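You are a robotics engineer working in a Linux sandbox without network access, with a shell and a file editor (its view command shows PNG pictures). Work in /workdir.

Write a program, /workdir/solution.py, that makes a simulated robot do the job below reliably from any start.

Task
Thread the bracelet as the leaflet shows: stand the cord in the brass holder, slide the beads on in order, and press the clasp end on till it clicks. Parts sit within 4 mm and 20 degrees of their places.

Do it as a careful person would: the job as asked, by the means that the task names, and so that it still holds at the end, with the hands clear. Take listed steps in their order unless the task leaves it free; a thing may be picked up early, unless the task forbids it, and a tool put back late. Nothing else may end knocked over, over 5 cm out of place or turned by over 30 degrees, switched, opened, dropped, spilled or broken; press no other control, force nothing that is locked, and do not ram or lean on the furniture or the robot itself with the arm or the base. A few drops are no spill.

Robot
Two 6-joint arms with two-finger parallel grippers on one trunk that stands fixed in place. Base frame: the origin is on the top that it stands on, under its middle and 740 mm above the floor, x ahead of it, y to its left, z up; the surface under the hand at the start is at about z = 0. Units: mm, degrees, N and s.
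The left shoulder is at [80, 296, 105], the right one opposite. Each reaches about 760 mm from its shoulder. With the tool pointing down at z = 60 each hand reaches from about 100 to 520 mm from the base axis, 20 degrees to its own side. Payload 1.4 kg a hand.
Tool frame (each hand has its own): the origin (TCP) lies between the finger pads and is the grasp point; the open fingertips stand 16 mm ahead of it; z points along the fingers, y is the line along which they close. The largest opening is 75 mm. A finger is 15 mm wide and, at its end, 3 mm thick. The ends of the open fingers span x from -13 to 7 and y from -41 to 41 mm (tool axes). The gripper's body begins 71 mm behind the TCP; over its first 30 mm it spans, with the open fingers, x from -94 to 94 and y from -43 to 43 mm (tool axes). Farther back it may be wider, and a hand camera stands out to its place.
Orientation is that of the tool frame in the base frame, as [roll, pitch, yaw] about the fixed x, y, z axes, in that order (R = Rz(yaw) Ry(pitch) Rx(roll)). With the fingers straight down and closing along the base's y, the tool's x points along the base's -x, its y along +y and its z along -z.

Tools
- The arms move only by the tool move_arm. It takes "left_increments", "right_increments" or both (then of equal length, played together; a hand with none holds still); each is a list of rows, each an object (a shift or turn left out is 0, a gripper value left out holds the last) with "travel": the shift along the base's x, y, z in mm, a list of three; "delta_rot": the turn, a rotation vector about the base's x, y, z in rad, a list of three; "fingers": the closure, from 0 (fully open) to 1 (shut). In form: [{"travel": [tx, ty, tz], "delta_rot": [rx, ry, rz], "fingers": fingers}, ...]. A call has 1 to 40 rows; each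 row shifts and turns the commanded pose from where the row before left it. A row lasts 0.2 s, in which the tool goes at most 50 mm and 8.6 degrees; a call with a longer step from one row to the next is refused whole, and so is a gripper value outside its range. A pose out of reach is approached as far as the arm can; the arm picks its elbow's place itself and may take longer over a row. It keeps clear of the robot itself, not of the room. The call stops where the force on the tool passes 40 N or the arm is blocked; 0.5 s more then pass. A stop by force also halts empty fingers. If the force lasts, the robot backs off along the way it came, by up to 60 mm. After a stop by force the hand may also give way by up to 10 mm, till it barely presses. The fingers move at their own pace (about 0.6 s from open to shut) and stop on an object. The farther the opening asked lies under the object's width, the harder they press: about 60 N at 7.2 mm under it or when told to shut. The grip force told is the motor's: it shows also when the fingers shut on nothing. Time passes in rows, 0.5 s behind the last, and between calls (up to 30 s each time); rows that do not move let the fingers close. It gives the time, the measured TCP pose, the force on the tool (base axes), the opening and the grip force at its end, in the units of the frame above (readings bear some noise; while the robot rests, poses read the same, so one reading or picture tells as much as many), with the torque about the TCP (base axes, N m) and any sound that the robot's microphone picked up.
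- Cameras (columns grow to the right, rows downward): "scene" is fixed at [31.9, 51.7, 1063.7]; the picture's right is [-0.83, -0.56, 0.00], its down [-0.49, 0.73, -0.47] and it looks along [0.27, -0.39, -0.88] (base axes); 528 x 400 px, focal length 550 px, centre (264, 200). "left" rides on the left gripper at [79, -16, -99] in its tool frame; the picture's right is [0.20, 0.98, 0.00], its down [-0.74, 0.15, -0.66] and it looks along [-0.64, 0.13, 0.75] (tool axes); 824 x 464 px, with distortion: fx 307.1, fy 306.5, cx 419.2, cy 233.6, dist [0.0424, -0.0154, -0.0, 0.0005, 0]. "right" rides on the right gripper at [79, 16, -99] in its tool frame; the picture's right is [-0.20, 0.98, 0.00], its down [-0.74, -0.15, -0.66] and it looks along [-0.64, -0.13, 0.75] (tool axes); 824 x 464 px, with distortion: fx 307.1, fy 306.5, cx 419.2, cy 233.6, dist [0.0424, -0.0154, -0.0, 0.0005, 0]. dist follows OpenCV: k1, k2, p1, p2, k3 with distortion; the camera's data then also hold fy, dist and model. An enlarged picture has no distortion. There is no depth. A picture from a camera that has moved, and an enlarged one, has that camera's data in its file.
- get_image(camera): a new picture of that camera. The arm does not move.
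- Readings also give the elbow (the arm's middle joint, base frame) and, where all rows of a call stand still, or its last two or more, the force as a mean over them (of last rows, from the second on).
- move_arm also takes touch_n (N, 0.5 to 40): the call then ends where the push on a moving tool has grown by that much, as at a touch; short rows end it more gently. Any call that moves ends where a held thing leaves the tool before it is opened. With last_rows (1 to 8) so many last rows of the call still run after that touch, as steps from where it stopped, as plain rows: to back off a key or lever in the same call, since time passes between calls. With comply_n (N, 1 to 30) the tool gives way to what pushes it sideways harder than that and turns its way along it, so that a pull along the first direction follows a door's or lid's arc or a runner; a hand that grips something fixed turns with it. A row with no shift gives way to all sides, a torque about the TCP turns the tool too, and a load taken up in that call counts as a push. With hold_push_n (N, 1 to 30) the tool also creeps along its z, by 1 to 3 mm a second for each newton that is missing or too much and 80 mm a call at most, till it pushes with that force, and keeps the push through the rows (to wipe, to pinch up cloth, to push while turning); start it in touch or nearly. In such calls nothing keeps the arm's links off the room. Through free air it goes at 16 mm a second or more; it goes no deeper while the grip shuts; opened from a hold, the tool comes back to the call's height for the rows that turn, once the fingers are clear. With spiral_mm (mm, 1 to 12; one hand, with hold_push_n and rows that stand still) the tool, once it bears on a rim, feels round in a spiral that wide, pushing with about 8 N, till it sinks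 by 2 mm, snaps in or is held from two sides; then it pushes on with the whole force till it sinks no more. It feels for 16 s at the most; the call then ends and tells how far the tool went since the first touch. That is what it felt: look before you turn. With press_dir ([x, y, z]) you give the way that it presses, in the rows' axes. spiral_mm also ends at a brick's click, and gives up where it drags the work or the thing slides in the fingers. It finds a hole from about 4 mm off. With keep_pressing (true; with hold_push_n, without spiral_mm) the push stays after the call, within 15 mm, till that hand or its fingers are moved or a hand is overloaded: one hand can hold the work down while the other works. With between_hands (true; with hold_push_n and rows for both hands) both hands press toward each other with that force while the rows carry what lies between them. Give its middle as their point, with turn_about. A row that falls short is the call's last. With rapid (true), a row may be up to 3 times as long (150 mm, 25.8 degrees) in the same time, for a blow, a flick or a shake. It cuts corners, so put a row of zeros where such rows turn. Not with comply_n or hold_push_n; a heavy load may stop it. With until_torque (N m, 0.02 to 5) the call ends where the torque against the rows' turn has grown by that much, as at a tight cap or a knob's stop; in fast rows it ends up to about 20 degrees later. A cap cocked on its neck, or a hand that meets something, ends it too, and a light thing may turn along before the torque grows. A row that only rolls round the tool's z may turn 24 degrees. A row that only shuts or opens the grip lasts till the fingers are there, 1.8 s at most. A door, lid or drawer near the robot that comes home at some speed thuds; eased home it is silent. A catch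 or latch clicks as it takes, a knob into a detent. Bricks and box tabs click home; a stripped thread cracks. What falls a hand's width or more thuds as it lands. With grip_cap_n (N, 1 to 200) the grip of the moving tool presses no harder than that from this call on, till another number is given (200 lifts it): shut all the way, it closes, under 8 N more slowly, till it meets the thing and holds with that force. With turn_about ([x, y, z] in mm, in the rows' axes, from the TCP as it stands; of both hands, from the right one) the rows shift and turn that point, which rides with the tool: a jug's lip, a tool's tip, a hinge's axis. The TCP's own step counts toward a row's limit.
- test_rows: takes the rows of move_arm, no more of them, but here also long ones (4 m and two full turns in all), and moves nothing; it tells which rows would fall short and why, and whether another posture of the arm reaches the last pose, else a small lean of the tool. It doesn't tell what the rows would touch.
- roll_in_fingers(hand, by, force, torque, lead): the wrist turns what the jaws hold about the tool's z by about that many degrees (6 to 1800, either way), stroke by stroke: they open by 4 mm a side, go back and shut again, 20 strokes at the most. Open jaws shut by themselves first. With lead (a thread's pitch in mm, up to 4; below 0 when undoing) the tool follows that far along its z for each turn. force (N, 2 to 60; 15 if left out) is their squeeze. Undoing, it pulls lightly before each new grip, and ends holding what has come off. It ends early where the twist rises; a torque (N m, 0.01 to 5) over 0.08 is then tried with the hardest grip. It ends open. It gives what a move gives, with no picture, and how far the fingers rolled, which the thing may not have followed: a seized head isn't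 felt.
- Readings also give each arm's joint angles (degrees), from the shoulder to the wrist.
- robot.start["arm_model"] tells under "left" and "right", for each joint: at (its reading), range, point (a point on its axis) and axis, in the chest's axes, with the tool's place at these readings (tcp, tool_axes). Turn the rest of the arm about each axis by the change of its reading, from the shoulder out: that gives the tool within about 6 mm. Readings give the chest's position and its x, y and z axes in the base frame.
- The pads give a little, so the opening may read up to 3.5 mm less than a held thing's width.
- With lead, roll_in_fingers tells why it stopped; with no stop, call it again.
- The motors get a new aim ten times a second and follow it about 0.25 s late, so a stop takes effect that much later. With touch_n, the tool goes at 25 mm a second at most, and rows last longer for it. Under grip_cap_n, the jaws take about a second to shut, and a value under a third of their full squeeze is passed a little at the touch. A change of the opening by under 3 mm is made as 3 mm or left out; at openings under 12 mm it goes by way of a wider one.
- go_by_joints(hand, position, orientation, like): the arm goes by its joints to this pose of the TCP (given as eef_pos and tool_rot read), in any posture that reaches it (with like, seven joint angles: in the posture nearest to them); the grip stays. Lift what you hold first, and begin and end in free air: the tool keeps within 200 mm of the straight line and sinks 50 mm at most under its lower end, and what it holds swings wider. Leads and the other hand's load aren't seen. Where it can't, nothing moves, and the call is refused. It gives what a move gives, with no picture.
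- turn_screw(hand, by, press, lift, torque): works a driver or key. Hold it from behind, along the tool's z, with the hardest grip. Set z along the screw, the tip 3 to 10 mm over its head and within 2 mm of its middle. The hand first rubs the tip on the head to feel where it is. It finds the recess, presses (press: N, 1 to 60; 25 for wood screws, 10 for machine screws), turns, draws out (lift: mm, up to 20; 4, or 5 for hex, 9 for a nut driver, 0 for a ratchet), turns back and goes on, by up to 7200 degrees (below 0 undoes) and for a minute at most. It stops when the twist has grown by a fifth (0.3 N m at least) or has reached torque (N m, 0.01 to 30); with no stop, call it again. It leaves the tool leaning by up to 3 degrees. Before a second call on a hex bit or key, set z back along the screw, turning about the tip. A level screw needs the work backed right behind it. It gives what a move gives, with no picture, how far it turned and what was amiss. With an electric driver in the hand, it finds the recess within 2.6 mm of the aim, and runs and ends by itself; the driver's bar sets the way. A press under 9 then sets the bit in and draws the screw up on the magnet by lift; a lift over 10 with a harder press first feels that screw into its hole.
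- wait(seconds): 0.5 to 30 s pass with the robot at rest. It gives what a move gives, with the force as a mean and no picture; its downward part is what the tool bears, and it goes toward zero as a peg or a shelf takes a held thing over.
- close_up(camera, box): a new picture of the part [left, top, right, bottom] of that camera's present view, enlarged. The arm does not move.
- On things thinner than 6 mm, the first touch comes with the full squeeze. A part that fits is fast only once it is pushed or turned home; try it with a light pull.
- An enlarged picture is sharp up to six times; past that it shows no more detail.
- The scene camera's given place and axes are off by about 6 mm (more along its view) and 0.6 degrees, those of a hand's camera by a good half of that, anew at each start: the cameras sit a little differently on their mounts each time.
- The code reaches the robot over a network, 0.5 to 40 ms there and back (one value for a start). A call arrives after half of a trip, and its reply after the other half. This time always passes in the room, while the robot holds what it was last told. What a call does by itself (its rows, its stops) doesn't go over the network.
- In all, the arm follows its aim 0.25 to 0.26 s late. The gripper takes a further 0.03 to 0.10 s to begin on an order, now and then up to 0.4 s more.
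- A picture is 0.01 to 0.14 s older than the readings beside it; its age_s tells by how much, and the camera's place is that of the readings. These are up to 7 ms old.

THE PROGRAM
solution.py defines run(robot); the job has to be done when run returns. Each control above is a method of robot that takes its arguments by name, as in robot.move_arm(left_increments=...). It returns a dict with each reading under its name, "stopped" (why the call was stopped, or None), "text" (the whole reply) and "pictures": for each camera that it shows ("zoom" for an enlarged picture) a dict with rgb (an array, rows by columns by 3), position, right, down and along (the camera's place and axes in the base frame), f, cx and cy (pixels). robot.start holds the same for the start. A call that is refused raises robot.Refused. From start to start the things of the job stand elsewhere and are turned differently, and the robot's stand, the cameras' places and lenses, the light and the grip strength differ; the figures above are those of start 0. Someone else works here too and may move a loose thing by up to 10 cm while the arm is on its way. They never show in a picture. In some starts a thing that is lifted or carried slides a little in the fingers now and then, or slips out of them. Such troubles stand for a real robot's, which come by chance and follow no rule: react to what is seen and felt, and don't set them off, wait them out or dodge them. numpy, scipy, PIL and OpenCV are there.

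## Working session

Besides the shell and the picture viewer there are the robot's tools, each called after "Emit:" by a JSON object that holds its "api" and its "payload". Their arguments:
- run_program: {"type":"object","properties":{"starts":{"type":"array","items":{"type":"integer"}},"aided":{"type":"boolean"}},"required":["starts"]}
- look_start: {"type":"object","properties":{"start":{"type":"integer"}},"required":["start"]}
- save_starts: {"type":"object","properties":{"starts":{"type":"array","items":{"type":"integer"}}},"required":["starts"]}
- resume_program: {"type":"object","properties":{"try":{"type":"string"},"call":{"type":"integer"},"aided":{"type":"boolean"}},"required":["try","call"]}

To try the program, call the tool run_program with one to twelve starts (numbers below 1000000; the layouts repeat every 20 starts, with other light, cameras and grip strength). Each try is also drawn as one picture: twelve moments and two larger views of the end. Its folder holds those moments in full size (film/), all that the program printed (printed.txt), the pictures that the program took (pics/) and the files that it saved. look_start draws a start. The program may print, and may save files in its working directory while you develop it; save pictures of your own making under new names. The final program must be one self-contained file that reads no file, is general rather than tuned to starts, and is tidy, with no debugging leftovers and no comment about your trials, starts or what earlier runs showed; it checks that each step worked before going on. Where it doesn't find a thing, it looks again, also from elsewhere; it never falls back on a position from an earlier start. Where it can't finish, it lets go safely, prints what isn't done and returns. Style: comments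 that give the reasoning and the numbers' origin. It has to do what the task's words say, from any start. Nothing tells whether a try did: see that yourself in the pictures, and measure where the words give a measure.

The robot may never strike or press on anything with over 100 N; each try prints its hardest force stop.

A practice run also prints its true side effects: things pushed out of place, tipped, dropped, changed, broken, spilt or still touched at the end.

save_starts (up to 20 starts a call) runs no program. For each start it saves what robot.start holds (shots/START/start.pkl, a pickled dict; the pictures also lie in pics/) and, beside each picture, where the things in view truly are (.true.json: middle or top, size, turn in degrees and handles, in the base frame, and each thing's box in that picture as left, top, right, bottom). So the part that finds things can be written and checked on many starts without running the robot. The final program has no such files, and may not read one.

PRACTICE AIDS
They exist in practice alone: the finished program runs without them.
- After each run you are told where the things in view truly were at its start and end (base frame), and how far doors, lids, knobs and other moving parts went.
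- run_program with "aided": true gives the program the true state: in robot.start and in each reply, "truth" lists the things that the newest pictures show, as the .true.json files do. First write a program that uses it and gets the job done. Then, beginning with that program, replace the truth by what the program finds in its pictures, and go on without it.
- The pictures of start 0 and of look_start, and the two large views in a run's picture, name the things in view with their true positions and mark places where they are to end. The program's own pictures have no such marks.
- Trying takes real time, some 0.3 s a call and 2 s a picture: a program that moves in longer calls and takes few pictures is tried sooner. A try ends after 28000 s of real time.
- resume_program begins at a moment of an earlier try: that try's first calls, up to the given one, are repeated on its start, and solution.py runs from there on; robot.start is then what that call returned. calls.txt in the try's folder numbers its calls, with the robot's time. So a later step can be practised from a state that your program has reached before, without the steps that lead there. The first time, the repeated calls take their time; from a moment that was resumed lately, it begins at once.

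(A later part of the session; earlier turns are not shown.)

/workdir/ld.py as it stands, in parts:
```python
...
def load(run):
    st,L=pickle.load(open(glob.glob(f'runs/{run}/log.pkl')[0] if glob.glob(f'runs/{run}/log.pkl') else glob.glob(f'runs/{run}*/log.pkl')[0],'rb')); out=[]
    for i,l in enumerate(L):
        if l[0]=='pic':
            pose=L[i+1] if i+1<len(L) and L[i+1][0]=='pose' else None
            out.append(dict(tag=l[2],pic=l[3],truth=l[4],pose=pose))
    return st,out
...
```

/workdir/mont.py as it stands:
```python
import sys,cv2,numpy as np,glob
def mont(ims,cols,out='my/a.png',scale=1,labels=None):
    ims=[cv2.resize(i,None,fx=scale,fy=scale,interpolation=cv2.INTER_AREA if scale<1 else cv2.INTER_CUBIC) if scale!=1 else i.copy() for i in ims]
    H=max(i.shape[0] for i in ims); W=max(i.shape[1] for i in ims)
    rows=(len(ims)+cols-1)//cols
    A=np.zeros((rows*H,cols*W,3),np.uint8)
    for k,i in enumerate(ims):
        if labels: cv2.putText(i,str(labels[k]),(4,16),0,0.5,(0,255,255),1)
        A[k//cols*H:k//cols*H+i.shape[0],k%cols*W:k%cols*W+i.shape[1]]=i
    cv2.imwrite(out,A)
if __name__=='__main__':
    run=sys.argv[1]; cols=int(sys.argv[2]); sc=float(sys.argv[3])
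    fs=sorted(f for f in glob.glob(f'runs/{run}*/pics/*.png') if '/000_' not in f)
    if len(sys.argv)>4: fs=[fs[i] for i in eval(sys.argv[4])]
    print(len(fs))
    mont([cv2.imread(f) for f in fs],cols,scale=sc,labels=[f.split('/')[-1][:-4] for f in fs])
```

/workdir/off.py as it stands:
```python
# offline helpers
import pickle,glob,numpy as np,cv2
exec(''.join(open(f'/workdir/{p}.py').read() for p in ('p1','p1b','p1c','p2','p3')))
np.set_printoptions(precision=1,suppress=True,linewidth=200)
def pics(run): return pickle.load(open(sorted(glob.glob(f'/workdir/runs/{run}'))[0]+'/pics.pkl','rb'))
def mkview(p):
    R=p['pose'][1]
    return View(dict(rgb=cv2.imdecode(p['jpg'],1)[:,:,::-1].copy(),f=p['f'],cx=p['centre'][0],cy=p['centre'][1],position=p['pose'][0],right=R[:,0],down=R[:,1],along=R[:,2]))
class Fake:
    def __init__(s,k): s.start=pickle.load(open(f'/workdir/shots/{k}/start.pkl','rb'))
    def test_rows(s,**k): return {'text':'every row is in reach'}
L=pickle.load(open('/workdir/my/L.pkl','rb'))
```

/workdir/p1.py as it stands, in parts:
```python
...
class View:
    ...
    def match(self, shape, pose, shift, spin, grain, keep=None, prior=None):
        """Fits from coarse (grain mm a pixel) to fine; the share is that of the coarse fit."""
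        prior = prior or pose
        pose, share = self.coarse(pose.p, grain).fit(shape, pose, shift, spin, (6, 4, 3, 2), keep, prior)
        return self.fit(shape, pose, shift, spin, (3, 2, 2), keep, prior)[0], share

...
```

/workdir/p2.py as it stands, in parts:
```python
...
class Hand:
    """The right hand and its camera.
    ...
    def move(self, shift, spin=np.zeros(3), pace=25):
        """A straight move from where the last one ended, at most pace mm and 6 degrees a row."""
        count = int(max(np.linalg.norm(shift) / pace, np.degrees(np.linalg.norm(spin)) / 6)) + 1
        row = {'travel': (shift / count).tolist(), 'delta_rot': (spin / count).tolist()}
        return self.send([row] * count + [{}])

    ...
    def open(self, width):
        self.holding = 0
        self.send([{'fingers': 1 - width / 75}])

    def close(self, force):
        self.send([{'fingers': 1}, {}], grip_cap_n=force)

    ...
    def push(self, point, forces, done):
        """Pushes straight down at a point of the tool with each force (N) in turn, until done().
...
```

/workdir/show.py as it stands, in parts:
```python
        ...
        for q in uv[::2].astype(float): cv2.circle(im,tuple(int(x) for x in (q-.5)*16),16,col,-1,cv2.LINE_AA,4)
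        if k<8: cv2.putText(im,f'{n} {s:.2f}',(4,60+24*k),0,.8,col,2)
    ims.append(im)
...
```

```bash
cd /workdir && ls runs/018_start32 runs/018_start32/film | head -40; cat runs/018_start32/printed.txt; grep -n -i 'snap\|click' runs/018_start32/calls.txt | head; for r in runs/016_start3 runs/016_start7 runs/018_start22 runs/018_start24; do echo $r; sed 's/^ *//; s/  */ /g; s/\[ /[/g; s/ \]/]/g' $r/trace.txt | grep -A14 'press(' | tail -15 | grep -B14 -m1 '^= ' | cut -c1-140; done
```

```text
runs/018_start32:
calls.txt
film
film.png
pics
pics.pkl
printed.txt
solution.py
trace.txt

runs/018_start32/film:
00_0s.png
01_48s.png
02_94s.png
03_131s.png
04_204s.png
05_283s.png
06_436s.png
07_603s.png
08_744s.png
09_877s.png
10_1081s.png
11_1215s.png
Stopped, as the clasp end did not click. Not done: put on the clasp
calls 1169 pics 184 t 1215 cpu 85 tries +++++-+++-++ []
runs/016_start3
press([1. 0.3 13.3])
.592 t594.7 n2 [0. 0. 0.] -> [372.1, -200.8, 220.0] F [-1.39, -0.55, -0.21] w 13.8 
.593 t595.8 n3 [-6. -1.3 -9.] -> [372.2, -201.7, 219.4] F [-0.71, -0.2, 3.15] w 13.8 
.594 t596.9 n3 [-5.3 -0.7 -7.1] -> [371.6, -200.8, 219.2] F [0.02, 0.0, 6.39] w 13.8 
.595 t598.0 n3 [-5.1 -1.3 -6.8] -> [371.6, -201.3, 218.8] F [0.49, 0.29, 9.67] w 13.8 
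.596 t599.1 n3 [-5.2 -1. -6.5] -> [371.0, -200.5, 218.4] F [0.96, 0.09, 11.78] w 13.8 
.597 t600.3 n3 [-5. -1.6 -6.1] -> [370.8, -200.7, 217.9] F [-0.54, -0.16, 12.82] w 13.8 
.598 t601.4 n3 [-5. -1.5 -5.8] -> [370.0, -200.8, 216.6] F [-0.5, -0.17, 15.79] w 13.8 snap 
.599 t603.5 n7 [31.6 7.3 41.4] -> [371.6, -200.4, 218.8] F [0.3, -0.1, 1.9] w 14.0 
= True
runs/016_start7
.68 t82.7 n1 [0. 0. 0.] -> [374.6, -201.9, 144.8] F [0.84, 0.72, -0.24] w 39.7 
.69 t84.2 n5 [-80. -2.1 -0.] -> [297.5, -202.1, 147.0] F [1.1, 0.5, 0.8] w 39.7 
--
press([2.5 0.2 13.5])
.587 t577.2 n2 [0. 0. 0.] -> [373.7, -201.8, 218.6] F [-1.14, -0.21, 0.09] w 14.1 
.588 t578.3 n3 [-5.7 -1.4 -8.7] -> [373.0, -201.3, 218.2] F [0.08, -0.3, 3.8] w 14.1 
.589 t579.5 n3 [-4.5 -1.5 -6.9] -> [373.2, -201.4, 217.8] F [0.05, -0.1, 6.56] w 14.1 
.590 t580.6 n3 [-4.8 -1.5 -6.6] -> [372.3, -201.8, 216.7] F [0.46, 0.42, 8.4] w 14.1 snap 
.591 t581.9 n4 [14.9 4.4 22.2] -> [373.0, -202.9, 217.6] F [2.1, 1.9, 3.7] w 14.1 
= True
runs/018_start22
press([0.6 0.1 12.])
.671 t655.2 n2 [0. 0. 0.] -> [373.5, -203.5, 215.1] F [0.25, 0.52, 1.33] w 14.0 
.672 t656.3 n3 [-5.6 -1.2 -8.5] -> [373.0, -203.0, 214.9] F [0.09, -0.07, 3.98] w 14.0 
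.673 t657.4 n3 [-4.5 -1.4 -6.8] -> [373.1, -202.8, 214.6] F [0.97, 0.47, 7.82] w 14.0 
.674 t658.5 n3 [-4.7 -1.5 -6.5] -> [372.9, -202.7, 214.2] F [-0.38, -0.29, 7.39] w 14.0 
.675 t659.7 n3 [-4.8 -1.7 -6.2] -> [372.6, -203.5, 213.1] F [1.15, 0.87, 11.63] w 14.0 snap 
.676 t661.2 n5 [19.6 5.8 27.9] -> [373.1, -202.1, 214.2] F [0.4, 0.0, 1.2] w 14.0 
= True
runs/018_start24
press([1.2 0.2 11.5])
.631 t647.7 n2 [0. 0. 0.] -> [374.8, -103.5, 217.0] F [-1.38, -1.05, -1.41] w 13.8 
.632 t648.8 n3 [-4.3 -1.5 -8.9] -> [374.2, -103.3, 216.8] F [1.04, 1.22, 4.74] w 13.8 
.633 t649.9 n3 [-3.4 -1.5 -7.2] -> [374.1, -102.9, 216.5] F [-0.86, -0.84, 4.4] w 13.8 
.634 t651.0 n3 [-3.5 -1.8 -6.9] -> [374.4, -103.4, 215.9] F [-0.79, -0.69, 7.67] w 13.8 
.635 t652.1 n3 [-3.8 -1.6 -6.7] -> [374.4, -103.2, 215.6] F [-0.53, -0.42, 10.44] w 13.8 
.636 t653.2 n3 [-3.9 -1.8 -6.5] -> [374.1, -103.5, 215.3] F [0.52, 0.51, 13.21] w 13.8 
.637 t654.4 n3 [-3.9 -1.7 -6.2] -> [373.4, -103.5, 215.0] F [-0.42, -0.46, 13.81] w 13.8 
.638 t655.5 n3 [-3.5 -1.8 -6.] -> [373.1, -103.7, 214.6] F [-0.73, -0.6, 16.33] w 13.8 
.639 t656.6 n3 [-3.4 -1.7 -5.7] -> [372.9, -104.2, 214.0] F [-0.9, -0.36, 19.05] w 13.8 
.640 t657.7 n3 [-3.4 -1.5 -5.5] -> [372.1, -104.7, 211.4] F [-1.51, -0.54, 20.51] w 13.8 snap 
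.641 t660.2 n10 [33.2 15.1 59.5] -> [374.6, -103.7, 216.0] F [0.4, 0.6, -0.3] w 13.8 
= True
```

```bash
cd /workdir && sed -n 1160,1166p runs/018_start32/calls.txt | cut -c1-150; cat > solution.py <<'E'
def run(robot):
    def tr(r): return [(t['name'][:12], t['centre'], t['yaw'], t['tilt']) for t in r.get('truth') or [] if 'clasp' in t['name'] or 'cord' == t['name'][-4:]]
    print(tr(robot.get_image(camera='right')))
    for i in range(12):
        r = robot.move_arm(right_increments=[{'travel': [0.8, 0.3, 2.5]}, {}, {}])
        print(r['right_eef_pos'], r.get('right_mean force'), r.get('heard'), r['stopped'])
        if i % 3 == 2: print(tr(robot.get_image(camera='right')))
E
```

```text
1160 1202.4 s move_arm
1161 1203.6 s move_arm
1162 1204.7 s move_arm
1163 1205.8 s move_arm
1164 1209.6 s move_arm
1165 1210.5 s move_arm
1166 1211.8 s move_arm
```

Emit:
{"api": "resume_program", "payload": {"try": "018_start32", "call": 1164, "aided": true}}

```text
start 32: the program ran to its end; ended at 1223 s after 17 calls; force stops 0; side effects: thread clasp is still touched; picture: runs/019_start32/film.png
truly, at the start (base frame, mm): silver ribbed spacer middle [229.0, 75.0, 9.0], turned -50.0 degrees; gold barrel bead middle [189.0, 51.0, 10.0], turned -79.0 degrees; red ceramic bead middle [297.0, -248.0, 11.0], turned -69.0 degrees; crystal barrel middle [235.0, -24.0, 14.0], turned -46.0 degrees; gold barrel bead middle [274.0, -1.0, 10.0], turned -58.0 degrees; teal ceramic bead middle [294.0, -204.0, 11.0], turned -106.0 degrees; silver ribbed spacer middle [212.0, 13.0, 9.0], turned -42.0 degrees; brown bracelet cord middle [388.0, 75.0, 104.0], turned -90.0 degrees; silver clasp end middle [292.0, -160.0, 12.0], turned -87.0 degrees; oak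 spacer tube middle [425.0, 275.0, 60.0], turned -90.0 degrees; spring comb middle [367.0, 275.0, 60.0], turned -90.0 degrees; warp roller middle [309.0, 275.0, 72.0], turned -90.0 degrees; oak parts rack middle [367.0, 275.0, 18.0], turned -90.0 degrees; red roller knob middle [367.0, 202.0, 10.0], turned -90.0 degrees; black ratchet disc middle [432.0, 202.0, 5.0], turned -90.0 degrees; brass thumb nut middle [305.0, 202.0, 6.0], turned -90.0 degrees
truly, at the end (base frame, mm): silver ribbed spacer middle [377.0, -100.0, 38.0], turned -89.0 degrees; teal ceramic bead middle [378.0, -101.0, 48.0], turned -87.0 degrees; gold barrel bead middle [377.0, -99.0, 117.0], turned -77.0 degrees; red ceramic bead middle [377.0, -100.0, 105.0], turned -104.0 degrees; crystal barrel middle [377.0, -100.0, 89.0], turned -86.0 degrees; red ceramic bead middle [377.0, -100.0, 72.0], turned -86.0 degrees; gold barrel bead middle [377.0, -100.0, 60.0], turned -90.0 degrees; teal ceramic bead middle [377.0, -99.0, 129.0], turned -77.0 degrees; silver ribbed spacer middle [378.0, -99.0, 140.0], turned 88.0 degrees; brown bracelet cord middle [377.0, -100.0, 112.0], turned -90.0 degrees; silver clasp end middle [383.0, -95.0, 236.0], turned 95.0 degrees; oak spacer tube middle [425.0, 275.0, 60.0], turned -90.0 degrees; spring comb middle [367.0, 275.0, 60.0], turned -90.0 degrees; warp roller middle [309.0, 275.0, 72.0], turned -90.0 degrees; oak parts rack middle [367.0, 275.0, 18.0], turned -90.0 degrees; red roller knob middle [367.0, 202.0, 10.0], turned -90.0 degrees
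[('brown bracel', [377.0, -100.0, 112.0], -90.0, 0), ('silver clasp', [376.0, -100.0, 207.0], 95.0, 6)]
[370.2, -100.8, 216.4] [-1.46, -0.97, -1.63] None None
[370.2, -100.4, 218.7] [-1.64, -0.91, -1.2] None None
[370.3, -100.2, 220.6] [-1.49, -1.19, -1.94] None None
[('brown bracel', [377.0, -100.0, 112.0], -90.0, 0), ('silver clasp', [377.0, -99.0, 214.0], 95.0, 5)]
[370.6, -100.2, 223.1] [-2.16, -1.11, -1.96] None None
[372.0, -99.5, 225.7] [-1.46, -1.04, -1.83] None None
[372.6, -98.5, 227.7] [-1.26, -0.98, -1.69] None None
[('brown bracel', [377.0, -100.0, 112.0], -90.0, 0), ('silver clasp', [379.0, -97.0, 221.0], 95.0, 5)]
[372.5, -97.4, 231.1] [-1.06, -0.79, -1.55] None None
[374.3, -97.6, 233.0] [-1.39, -1.34, -1.41] None None
[375.0, -97.3, 235.5] [-1.92, -1.34, -2.44] None None
[('brown bracel', [377.0, -100.0, 112.0], -90.0, 0), ('silver clasp', [381.0, -96.0, 229.0], 95.0, 5)]
[376.2, -97.0, 237.8] [-1.72, -1.12, -2.08] None None
[376.9, -97.2, 240.9] [-1.67, -0.7, -1.65] None None
[377.1, -96.8, 243.2] [-1.89, -1.43, -2.65] None None
[('brown bracel', [377.0, -100.0, 112.0], -90.0, 0), ('silver clasp', [383.0, -95.0, 236.0], 95.0, 5)]
```

```bash
cd /workdir && python - <<'E'
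import pickle
s=pickle.load(open('shots/12/start.pkl','rb'))
keep={k:s[k] for k in ('arm_model','chest position','chest axes')}
open('my/model.txt','w').write(repr(keep))
E
cat > mkx.sh <<'E'
#!/bin/sh
# experiment build: library + exp.py (exp.py defines run)
cd /workdir; cat p1.py p1b.py p1c.py p2.py p3.py > solution.py; echo "
import numpy; from numpy import array
MODEL = $(cat my/model.txt)
def mkhand(robot):
    s = dict(robot.start); s.update(MODEL); s['pictures'] = robot.get_image(camera='right')['pictures']
    class R:
        start = s
        def __getattr__(_, n): return getattr(robot, n)
    return Hand(R())
def tr(robot, name): return [(t['centre'], t['yaw'], t['tilt']) for t in robot.get_image(camera='right').get('truth') or [] if name in t['name']]
" >> solution.py; cat exp.py >> solution.py; python -m py_compile solution.py
E
chmod +x mkx.sh; cat > exp.py <<'E'
def run(robot):
    h = mkhand(robot)
    print('held', tr(robot, 'clasp'))
    h.move(3 * Z); print('lifted', tr(robot, 'clasp'), h.read.p)
    h.open(26); print('open', tr(robot, 'clasp'), h.heard)
    h.close(60); print('regrip', tr(robot, 'clasp'), h.heard, h.width)
    n = []
    def done(): n.append(h.read.p[2]); return 'snap' in h.heard
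    print(h.push(np.array([0, 0, 10.]), np.arange(3, 40, 2.5), done), np.round(n, 1), tr(robot, 'clasp'))
E
./mkx.sh
```

```text
(no output)
```

Emit:
{"api": "resume_program", "payload": {"try": "018_start32", "call": 1164, "aided": true}}

```text
start 32: the program ran to its end; ended at 1227 s after 20 calls; force stops 0; side effects: thread clasp is still touched; picture: runs/020_start32/film.png
truly, at the start (base frame, mm): silver ribbed spacer middle [229.0, 75.0, 9.0], turned -50.0 degrees; gold barrel bead middle [189.0, 51.0, 10.0], turned -79.0 degrees; red ceramic bead middle [297.0, -248.0, 11.0], turned -69.0 degrees; crystal barrel middle [235.0, -24.0, 14.0], turned -46.0 degrees; gold barrel bead middle [274.0, -1.0, 10.0], turned -58.0 degrees; teal ceramic bead middle [294.0, -204.0, 11.0], turned -106.0 degrees; silver ribbed spacer middle [212.0, 13.0, 9.0], turned -42.0 degrees; brown bracelet cord middle [388.0, 75.0, 104.0], turned -90.0 degrees; silver clasp end middle [292.0, -160.0, 12.0], turned -87.0 degrees; oak spacer tube middle [425.0, 275.0, 60.0], turned -90.0 degrees; spring comb middle [367.0, 275.0, 60.0], turned -90.0 degrees; warp roller middle [309.0, 275.0, 72.0], turned -90.0 degrees; oak parts rack middle [367.0, 275.0, 18.0], turned -90.0 degrees; red roller knob middle [367.0, 202.0, 10.0], turned -90.0 degrees; black ratchet disc middle [432.0, 202.0, 5.0], turned -90.0 degrees; brass thumb nut middle [305.0, 202.0, 6.0], turned -90.0 degrees
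truly, at the end (base frame, mm): silver ribbed spacer middle [377.0, -100.0, 38.0], turned -89.0 degrees; teal ceramic bead middle [378.0, -100.0, 48.0], turned -87.0 degrees; gold barrel bead middle [377.0, -99.0, 117.0], turned -77.0 degrees; red ceramic bead middle [377.0, -100.0, 105.0], turned -104.0 degrees; crystal barrel middle [377.0, -99.0, 89.0], turned -86.0 degrees; red ceramic bead middle [377.0, -100.0, 72.0], turned -86.0 degrees; gold barrel bead middle [377.0, -100.0, 60.0], turned -90.0 degrees; teal ceramic bead middle [377.0, -99.0, 129.0], turned -77.0 degrees; silver ribbed spacer middle [378.0, -99.0, 140.0], turned 88.0 degrees; brown bracelet cord middle [377.0, -100.0, 112.0], turned -90.0 degrees; silver clasp end middle [377.0, -100.0, 207.0], turned 101.0 degrees; oak spacer tube middle [425.0, 275.0, 60.0], turned -90.0 degrees; spring comb middle [367.0, 275.0, 60.0], turned -90.0 degrees; warp roller middle [309.0, 275.0, 72.0], turned -90.0 degrees; oak parts rack middle [367.0, 275.0, 18.0], turned -90.0 degrees; red roller knob middle [367.0, 202.0, 10.0], turned -90.0 degrees
held [([376.0, -100.0, 207.0], 95.0, 6)]
lifted [([376.0, -100.0, 212.0], 94.0, 6)] [ 369.6 -101.2  218.5]
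open [([377.0, -100.0, 208.0], 102.0, 0)] 
regrip [([377.0, -100.0, 208.0], 102.0, 0)]  14.2
True [218.1 217.7 217.1 216.6 216.  215.2 214.7 212.2 208.7 207.3 217.7] [([377.0, -100.0, 207.0], 101.0, 0)]
```

```bash
cd /workdir
for r in runs/018_start{24,32,35,36}; do echo == $r; sed 's/^ *//; s/  */ /g; s/\[ /[/g; s/ \]/]/g' $r/trace.txt | grep -v '^\.\|~\|^go\|^travel' | grep -B3 -A4 'see_again.*None' | cut -c1-130 | head -40; done
```

```text
== runs/018_start24
# cast bead tray [311.0, 64.0, 7.0] -98.0 0
level_on(v17,TRAY,<[310.9 59.3 0.] y-97 t0.0>,35) = <[320. 52.2 0.] y-97 t0.0>
see_again(spacer,<[344.2 106.4 2.9] y89 t0.0>,25) = <[354.7 98.3 3.3] y91 t0.0>
see_again(spacer,<[354.7 98.3 3.3] y91 t0.0>,8) = None
find(spacer)
= <[292.2 67.7 3.3] y99 t0.0>
level_on(v20,TRAY,<[320. 52.2 0.] y-97 t0.0>,35) = <[311.7 62.5 0.] y-97 t0.0>
see_again(spacer,<[292.2 67.7 3.3] y99 t0.0>,25) = <[292.6 64.9 6.2] y96 t0.0>
--
# ceramic bead tray [237.0, -237.0, 7.0] -121.0 0
# blue ceramic bead [218.0, -225.0, 11.0] -128.0 0
level_on(v41,TRAY,<[237.3 -236.1 0.] y-120 t0.0>,35) = <[235.9 -238.1 0.] y-120 t0.0>
see_again(red,<[235.9 -287.1 10.3] y77 t0.0>,25) = None
find(red)
= <[239.2 -188.6 11.4] y58 t0.0>
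level_on(v43,TRAY,<[235.9 -238.1 0.] y-120 t0.0>,35) = <[237.5 -237.5 0.] y-119 t0.0>
see_again(red,<[239.2 -188.6 11.4] y58 t0.0>,25) = <[240. -187.8 10.7] y57 t0.0>
--
# ceramic bead tray [238.0, -236.0, 7.0] -120.0 0
# blue ceramic bead [219.0, -224.0, 11.0] -127.0 0
level_on(v89,TRAY,<[236. -237.7 0.] y-119 t0.0>,35) = <[238.6 -237.5 0.] y-119 t0.0>
see_again(clasp,<[282.7 -207.2 5.] y65 t0.0>,25) = None
find(clasp)
scan([282.7 -207.2 0.])
level_on(v91,TRAY,<[238.6 -237.5 0.] y-119 t0.0>,35) = <[243.8 -244.7 0.] y-119 t0.0>
= <[285.8 -216.5 10.3] y60 t0.0>
== runs/018_start32
# silver ribbed spacer [178.0, -66.0, 5.0] -29.0 0
level_on(v29,TRAY,<[229.5 24.2 0.] y-57 t0.0>,35) = <[224.1 26.2 -0.] y-56 t0.0>
see_again(spacer,<[175.7 -65.8 2.7] y-26 t0.0>,25) = <[177.1 -63.4 2.5] y-25 t0.0>
see_again(spacer,<[177.1 -63.4 2.5] y-25 t0.0>,8) = None
find(spacer)
= <[221.2 80.3 4.] y136 t0.0>
level_on(v32,TRAY,<[224.1 26.2 -0.] y-56 t0.0>,35) = <[231.7 26.1 0.] y-56 t0.0>
see_again(spacer,<[221.2 80.3 4.] y136 t0.0>,25) = <[231.1 78.4 4.1] y130 t0.0>
--
# red ceramic bead [254.0, -250.0, 11.0] -54.0 0
# blue ceramic bead [248.0, -206.0, 11.0] -94.0 0
level_on(v53,TRAY,<[267.6 -204.4 0.] y-85 t0.0>,35) = <[269.7 -207. 0.] y-84 t0.0>
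see_again(red,<[294.6 -246.9 11.1] y113 t0.0>,25) = None
find(red)
= <[241.3 -163.9 11.9] y92 t0.0>
level_on(v55,TRAY,<[269.7 -207. 0.] y-84 t0.0>,35) = <[269.4 -203. 0.] y-84 t0.0>
see_again(red,<[241.3 -163.9 11.9] y92 t0.0>,25) = <[243.1 -161.2 10.2] y92 t0.0>
--
# silver ribbed spacer [179.0, -65.0, 5.0] -27.0 0
level_on(v103,TRAY,<[221.7 42.2 -0.] y-58 t0.0>,35) = <[221.1 42.7 0.] y-58 t0.0>
see_again(spacer,<[176. -65.4 11.7] y-26 t0.0>,25) = <[175.6 -62.3 8.2] y-25 t0.0>
see_again(spacer,<[175.6 -62.3 8.2] y-25 t0.0>,8) = None
find(spacer)
scan([175.6 -62.3 0.])
level_on(v106,TRAY,<[221.1 42.7 0.] y-58 t0.0>,35) = <[237.7 36.7 0.] y-56 t0.0>
= <[191.9 -59.2 1.3] y155 t0.0>
level_on(v107,TRAY,<[237.7 36.7 0.] y-56 t0.0>,35) = <[224.8 30. 0.] y-55 t0.0>
see_again(spacer,<[191.9 -59.2 1.3] y155 t0.0>,25) = None
find(spacer)
scan([191.9 -59.2 0.])
level_on(v109,TRAY,<[224.8 30. 0.] y-55 t0.0>,35) = <[221.1 30.6 -0.] y-58 t0.0>
= <[174.7 -64.4 1.1] y151 t0.0>
level_on(v110,TRAY,<[221.1 30.6 -0.] y-58 t0.0>,35) = <[222.6 30.8 -0.] y-57 t0.0>
see_again(spacer,<[174.7 -64.4 1.1] y151 t0.0>,25) = <[180.7 -60. -0.8] y156 t0.0>
see_again(spacer,<[180.7 -60. -0.8] y156 t0.0>,8) = None
find(spacer)
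scan([180.7 -60. -0.])
level_on(v113,TRAY,<[222.6 30.8 -0.] y-57 t0.0>,35) = <[236.1 35.9 0.] y-56 t0.0>
= <[190.8 -59.5 0.7] y154 t0.0>
--
== runs/018_start35
# ceramic bead tray [409.0, -424.0, 7.0] -69.0 0
# blue ceramic bead [388.0, -432.0, 11.0] -76.0 0
level_on(v24,TRAY,<[408. -420.6 -0.] y-68 t0.0>,35) = <[408.5 -424.8 0.] y-67 t0.0>
see_again(teal,<[430.8 -412.6 9.5] y92 t0.0>,25) = None
find(teal)
= <[404.1 -470.5 10.1] y100 t0.0>
level_on(v26,TRAY,<[408.5 -424.8 0.] y-67 t0.0>,35) = <[407.9 -423.5 -0.] y-68 t0.0>
see_again(teal,<[404.1 -470.5 10.1] y100 t0.0>,25) = <[402.2 -472.4 11.8] y101 t0.0>
== runs/018_start36
= <[199.5 88.3 15.] y132 t0.0>
# cast bead tray [221.0, 75.0, 7.0] -73.0 0
level_on(v17,TRAY,<[229.5 110.7 -0.] y-68 t0.0>,35) = <[218. 85. 0.] y-69 t0.0>
see_again(spacer,<[199.5 88.3 15.] y132 t0.0>,25) = None
find(spacer)
= <[229.6 152.6 12.1] y121 t0.0>
level_on(v19,TRAY,<[218. 85. 0.] y-69 t0.0>,35) = <[223.1 82.9 0.] y-69 t0.0>
see_again(spacer,<[229.6 152.6 12.1] y121 t0.0>,25) = <[230.1 132.3 7.6] y119 t0.0>
```

```bash
cd /workdir && cat > multi.py <<'E'
import sys,pickle,cv2,numpy as np,glob
from mont import mont
# multi.py cols scale run:idx,idx ...
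ims=[];labs=[]
for a in sys.argv[3:]:
    r,ix=a.split(':'); d=sorted(glob.glob(f'runs/{r}'))[0]; P=pickle.load(open(d+'/pics.pkl','rb'))
    for i in map(int,ix.split(',')):
        p=P[i]; im=cv2.imdecode(p['jpg'],1)
        for k,(n,s,_,_,uv) in enumerate(p['marks']):
            col=[(0,255,0),(255,0,255),(255,255,0),(0,0,255),(0,255,255)][k%5]
            for q in uv[::2].astype(float): cv2.circle(im,tuple(int(x) for x in (q-.5)*16),16,col,-1,cv2.LINE_AA,4)
            if k<8: cv2.putText(im,f'{n} {s:.2f}',(4,60+24*k),0,.8,col,2)
        ims.append(im); labs.append(f'{r[-2:]}:{i}')
mont(ims,int(sys.argv[1]),scale=float(sys.argv[2]),labels=labs)
E
python multi.py 3 .55 018*24:18,19,42,90 018*32:31,54,105 018*35:25 018*36:18
```

```text
(no output)
```

View /workdir/my/a.png

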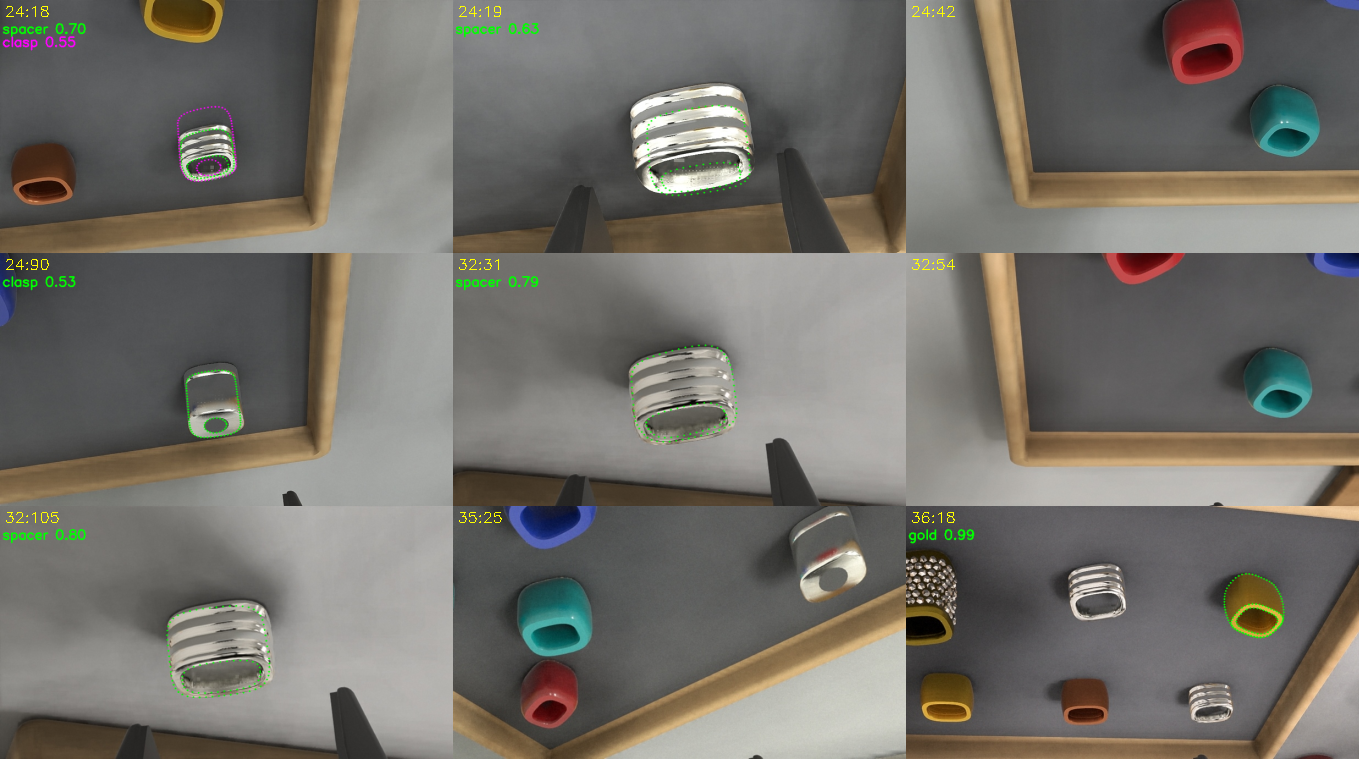

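```bash
cd /workdir && cat > moved.py <<'E'
import sys,re,glob,numpy as np
for d in sorted(glob.glob('runs/'+sys.argv[1])):
    seen=[];t=0;cur=''
    for l in open(d+'/trace.txt'):
        m=re.match(r'\s*\.\d+ t([\d.]+)',l)
        if m:t=float(m[1])
        m=re.match(r'\s*thread\((\w+)',l)
        if m:cur=m[1]
        m=re.match(r'\s*# (.*?) \[(.*?)\] (\S+) (\S+)',l)
        if m and 'tray' not in m[1]:
            p=np.array(eval(m[2]))
            if p[2]<20 or 'cord' in m[1] and p[2]<106:
                old=[q for n,q in seen if n==m[1]]
                if t>45 and old and min(np.linalg.norm(p-q) for q in old)>6 and not ('set_down' in last): print(d[5:],t,cur,m[1],p,m[3],m[4],'from',[list(map(int,q[:2])) for q in old[:3]])
                seen.append((m[1],p))
        if re.match(r'\s*(set_down|thread)\(',l): last=l
        elif 'last' not in dir(): last=''
E
python moved.py '01[678]*' | cut -c1-190
```

```text
016_start8 475.2 gold gold barrel bead [324.  24.  10.] -117.0 0 from [[273, 27], [315, -63], [273, 29]]Traceback (most recent call last):
  File "/workdir/moved.py", line 4, in <module>
    for l in open(d+'/trace.txt'):
             ~~~~^^^^^^^^^^^^^^^^
FileNotFoundError: [Errno 2] No such file or directory: 'runs/017_start14/trace.txt'
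```

```bash
cd /workdir && python moved.py '018*' | cut -c1-190; for r in runs/018_start{24,32,35}; do echo $r; grep -n '# red\|# teal' $r/trace.txt | sed 's/  */ /g' | head -9 | cut -c1-80; done
```

```text
018_start24 245.1 red red ceramic bead [ 220. -260.   11.] -101.0 0 from [[235, -285], [241, -186], [235, -286]]
018_start32 349.3 red red ceramic bead [ 254. -250.   11.] -54.0 0 from [[297, -248], [246, -163]]
018_start35 132.1 teal teal ceramic bead [ 418. -443.   11.] -89.0 0 from [[403, -473], [430, -415]]
018_start35 653.1 clasp silver clasp end [ 143. -361.    8.] 80.0 90 from [[415, -374], [416, -376], [417, -376]]
runs/018_start24
2:# teal ceramic bead [196.0, -262.0, 11.0] -132.0 0
4:# red ceramic bead [235.0, -285.0, 11.0] -103.0 0
6:# red ceramic bead [241.0, -186.0, 11.0] -124.0 0
8:# teal ceramic bead [258.0, -247.0, 11.0] -140.0 0
208: # teal ceramic bead [378.0, -98.0, 228.0] -88.0 0
209: # red ceramic bead [235.0, -286.0, 11.0] -103.0 0
210: # red ceramic bead [240.0, -187.0, 11.0] -124.0 0
211: # teal ceramic bead [257.0, -248.0, 11.0] -140.0 0
221: # teal ceramic bead [376.0, -100.0, 222.0] -88.0 1
runs/018_start32
3:# red ceramic bead [297.0, -248.0, 11.0] -69.0 0
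6:# teal ceramic bead [294.0, -204.0, 11.0] -106.0 0
14: # teal ceramic bead [251.0, -250.0, 11.0] -98.0 0
15: # red ceramic bead [246.0, -163.0, 11.0] -90.0 0
281: # teal ceramic bead [379.0, -99.0, 230.0] -89.0 0
290: # teal ceramic bead [377.0, -101.0, 220.0] -89.0 1
320: # teal ceramic bead [378.0, -100.0, 49.0] -87.0 0
386: # teal ceramic bead [378.0, -101.0, 49.0] -87.0 0
396: # red ceramic bead [254.0, -250.0, 11.0] -54.0 0
runs/018_start35
1:# teal ceramic bead [403.0, -473.0, 11.0] -80.0 0
3:# red ceramic bead [446.0, -456.0, 11.0] -51.0 0
5:# red ceramic bead [372.0, -391.0, 11.0] -72.0 0
7:# teal ceramic bead [430.0, -415.0, 11.0] -88.0 0
177: # teal ceramic bead [418.0, -443.0, 11.0] -89.0 0
206: # teal ceramic bead [378.0, -199.0, 231.0] -81.0 0
215: # teal ceramic bead [376.0, -200.0, 223.0] -81.0 0
245: # teal ceramic bead [378.0, -199.0, 49.0] -114.0 0
312: # teal ceramic bead [378.0, -199.0, 49.0] -113.0 0
```

```bash
cd /workdir && grep -B2 'level_on(v17\|level_on(v20' runs/018_start24/trace.txt | sed 's/  */ /g' | cut -c1-120; python - <<'E'
from off import *
from mont import mont
P=pics('018*24'); ims=[];labs=[]
for i,p in enumerate(P):
    if 'stack' in p: ims.append(cv2.imdecode(p['jpg'],1)[:,212:612]); labs.append(p['skind'])
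ims.append(cv2.resize(cv2.imdecode(P[17]['jpg'],1),(400,225))); ims[-1]=cv2.copyMakeBorder(ims[-1],0,239,0,0,0); labs.append('v17')
mont(ims,5,scale=.65,labels=labs)
E
```

```text
 # cast bead tray [311.0, 64.0, 7.0] -98.0 0
 ~frame [ 0.9 -0.1 -0. ] 2.7
 level_on(v17,TRAY,<[310.9 59.3 0. ] y-97 t0.0>,35) = <[320. 52.2 0. ] y-97 t0.0>
--
 .79 t91.6 n1 [0. 0. 0.] -> [290.8, 67.3, 68.3] F [0.64, 1.26, -0.21] w 26.0 
 ~frame [ 1.5 -0.3 -0. ] -1.4
 level_on(v20,TRAY,<[320. 52.2 0. ] y-97 t0.0>,35) = <[311.7 62.5 0. ] y-97 t0.0>
```

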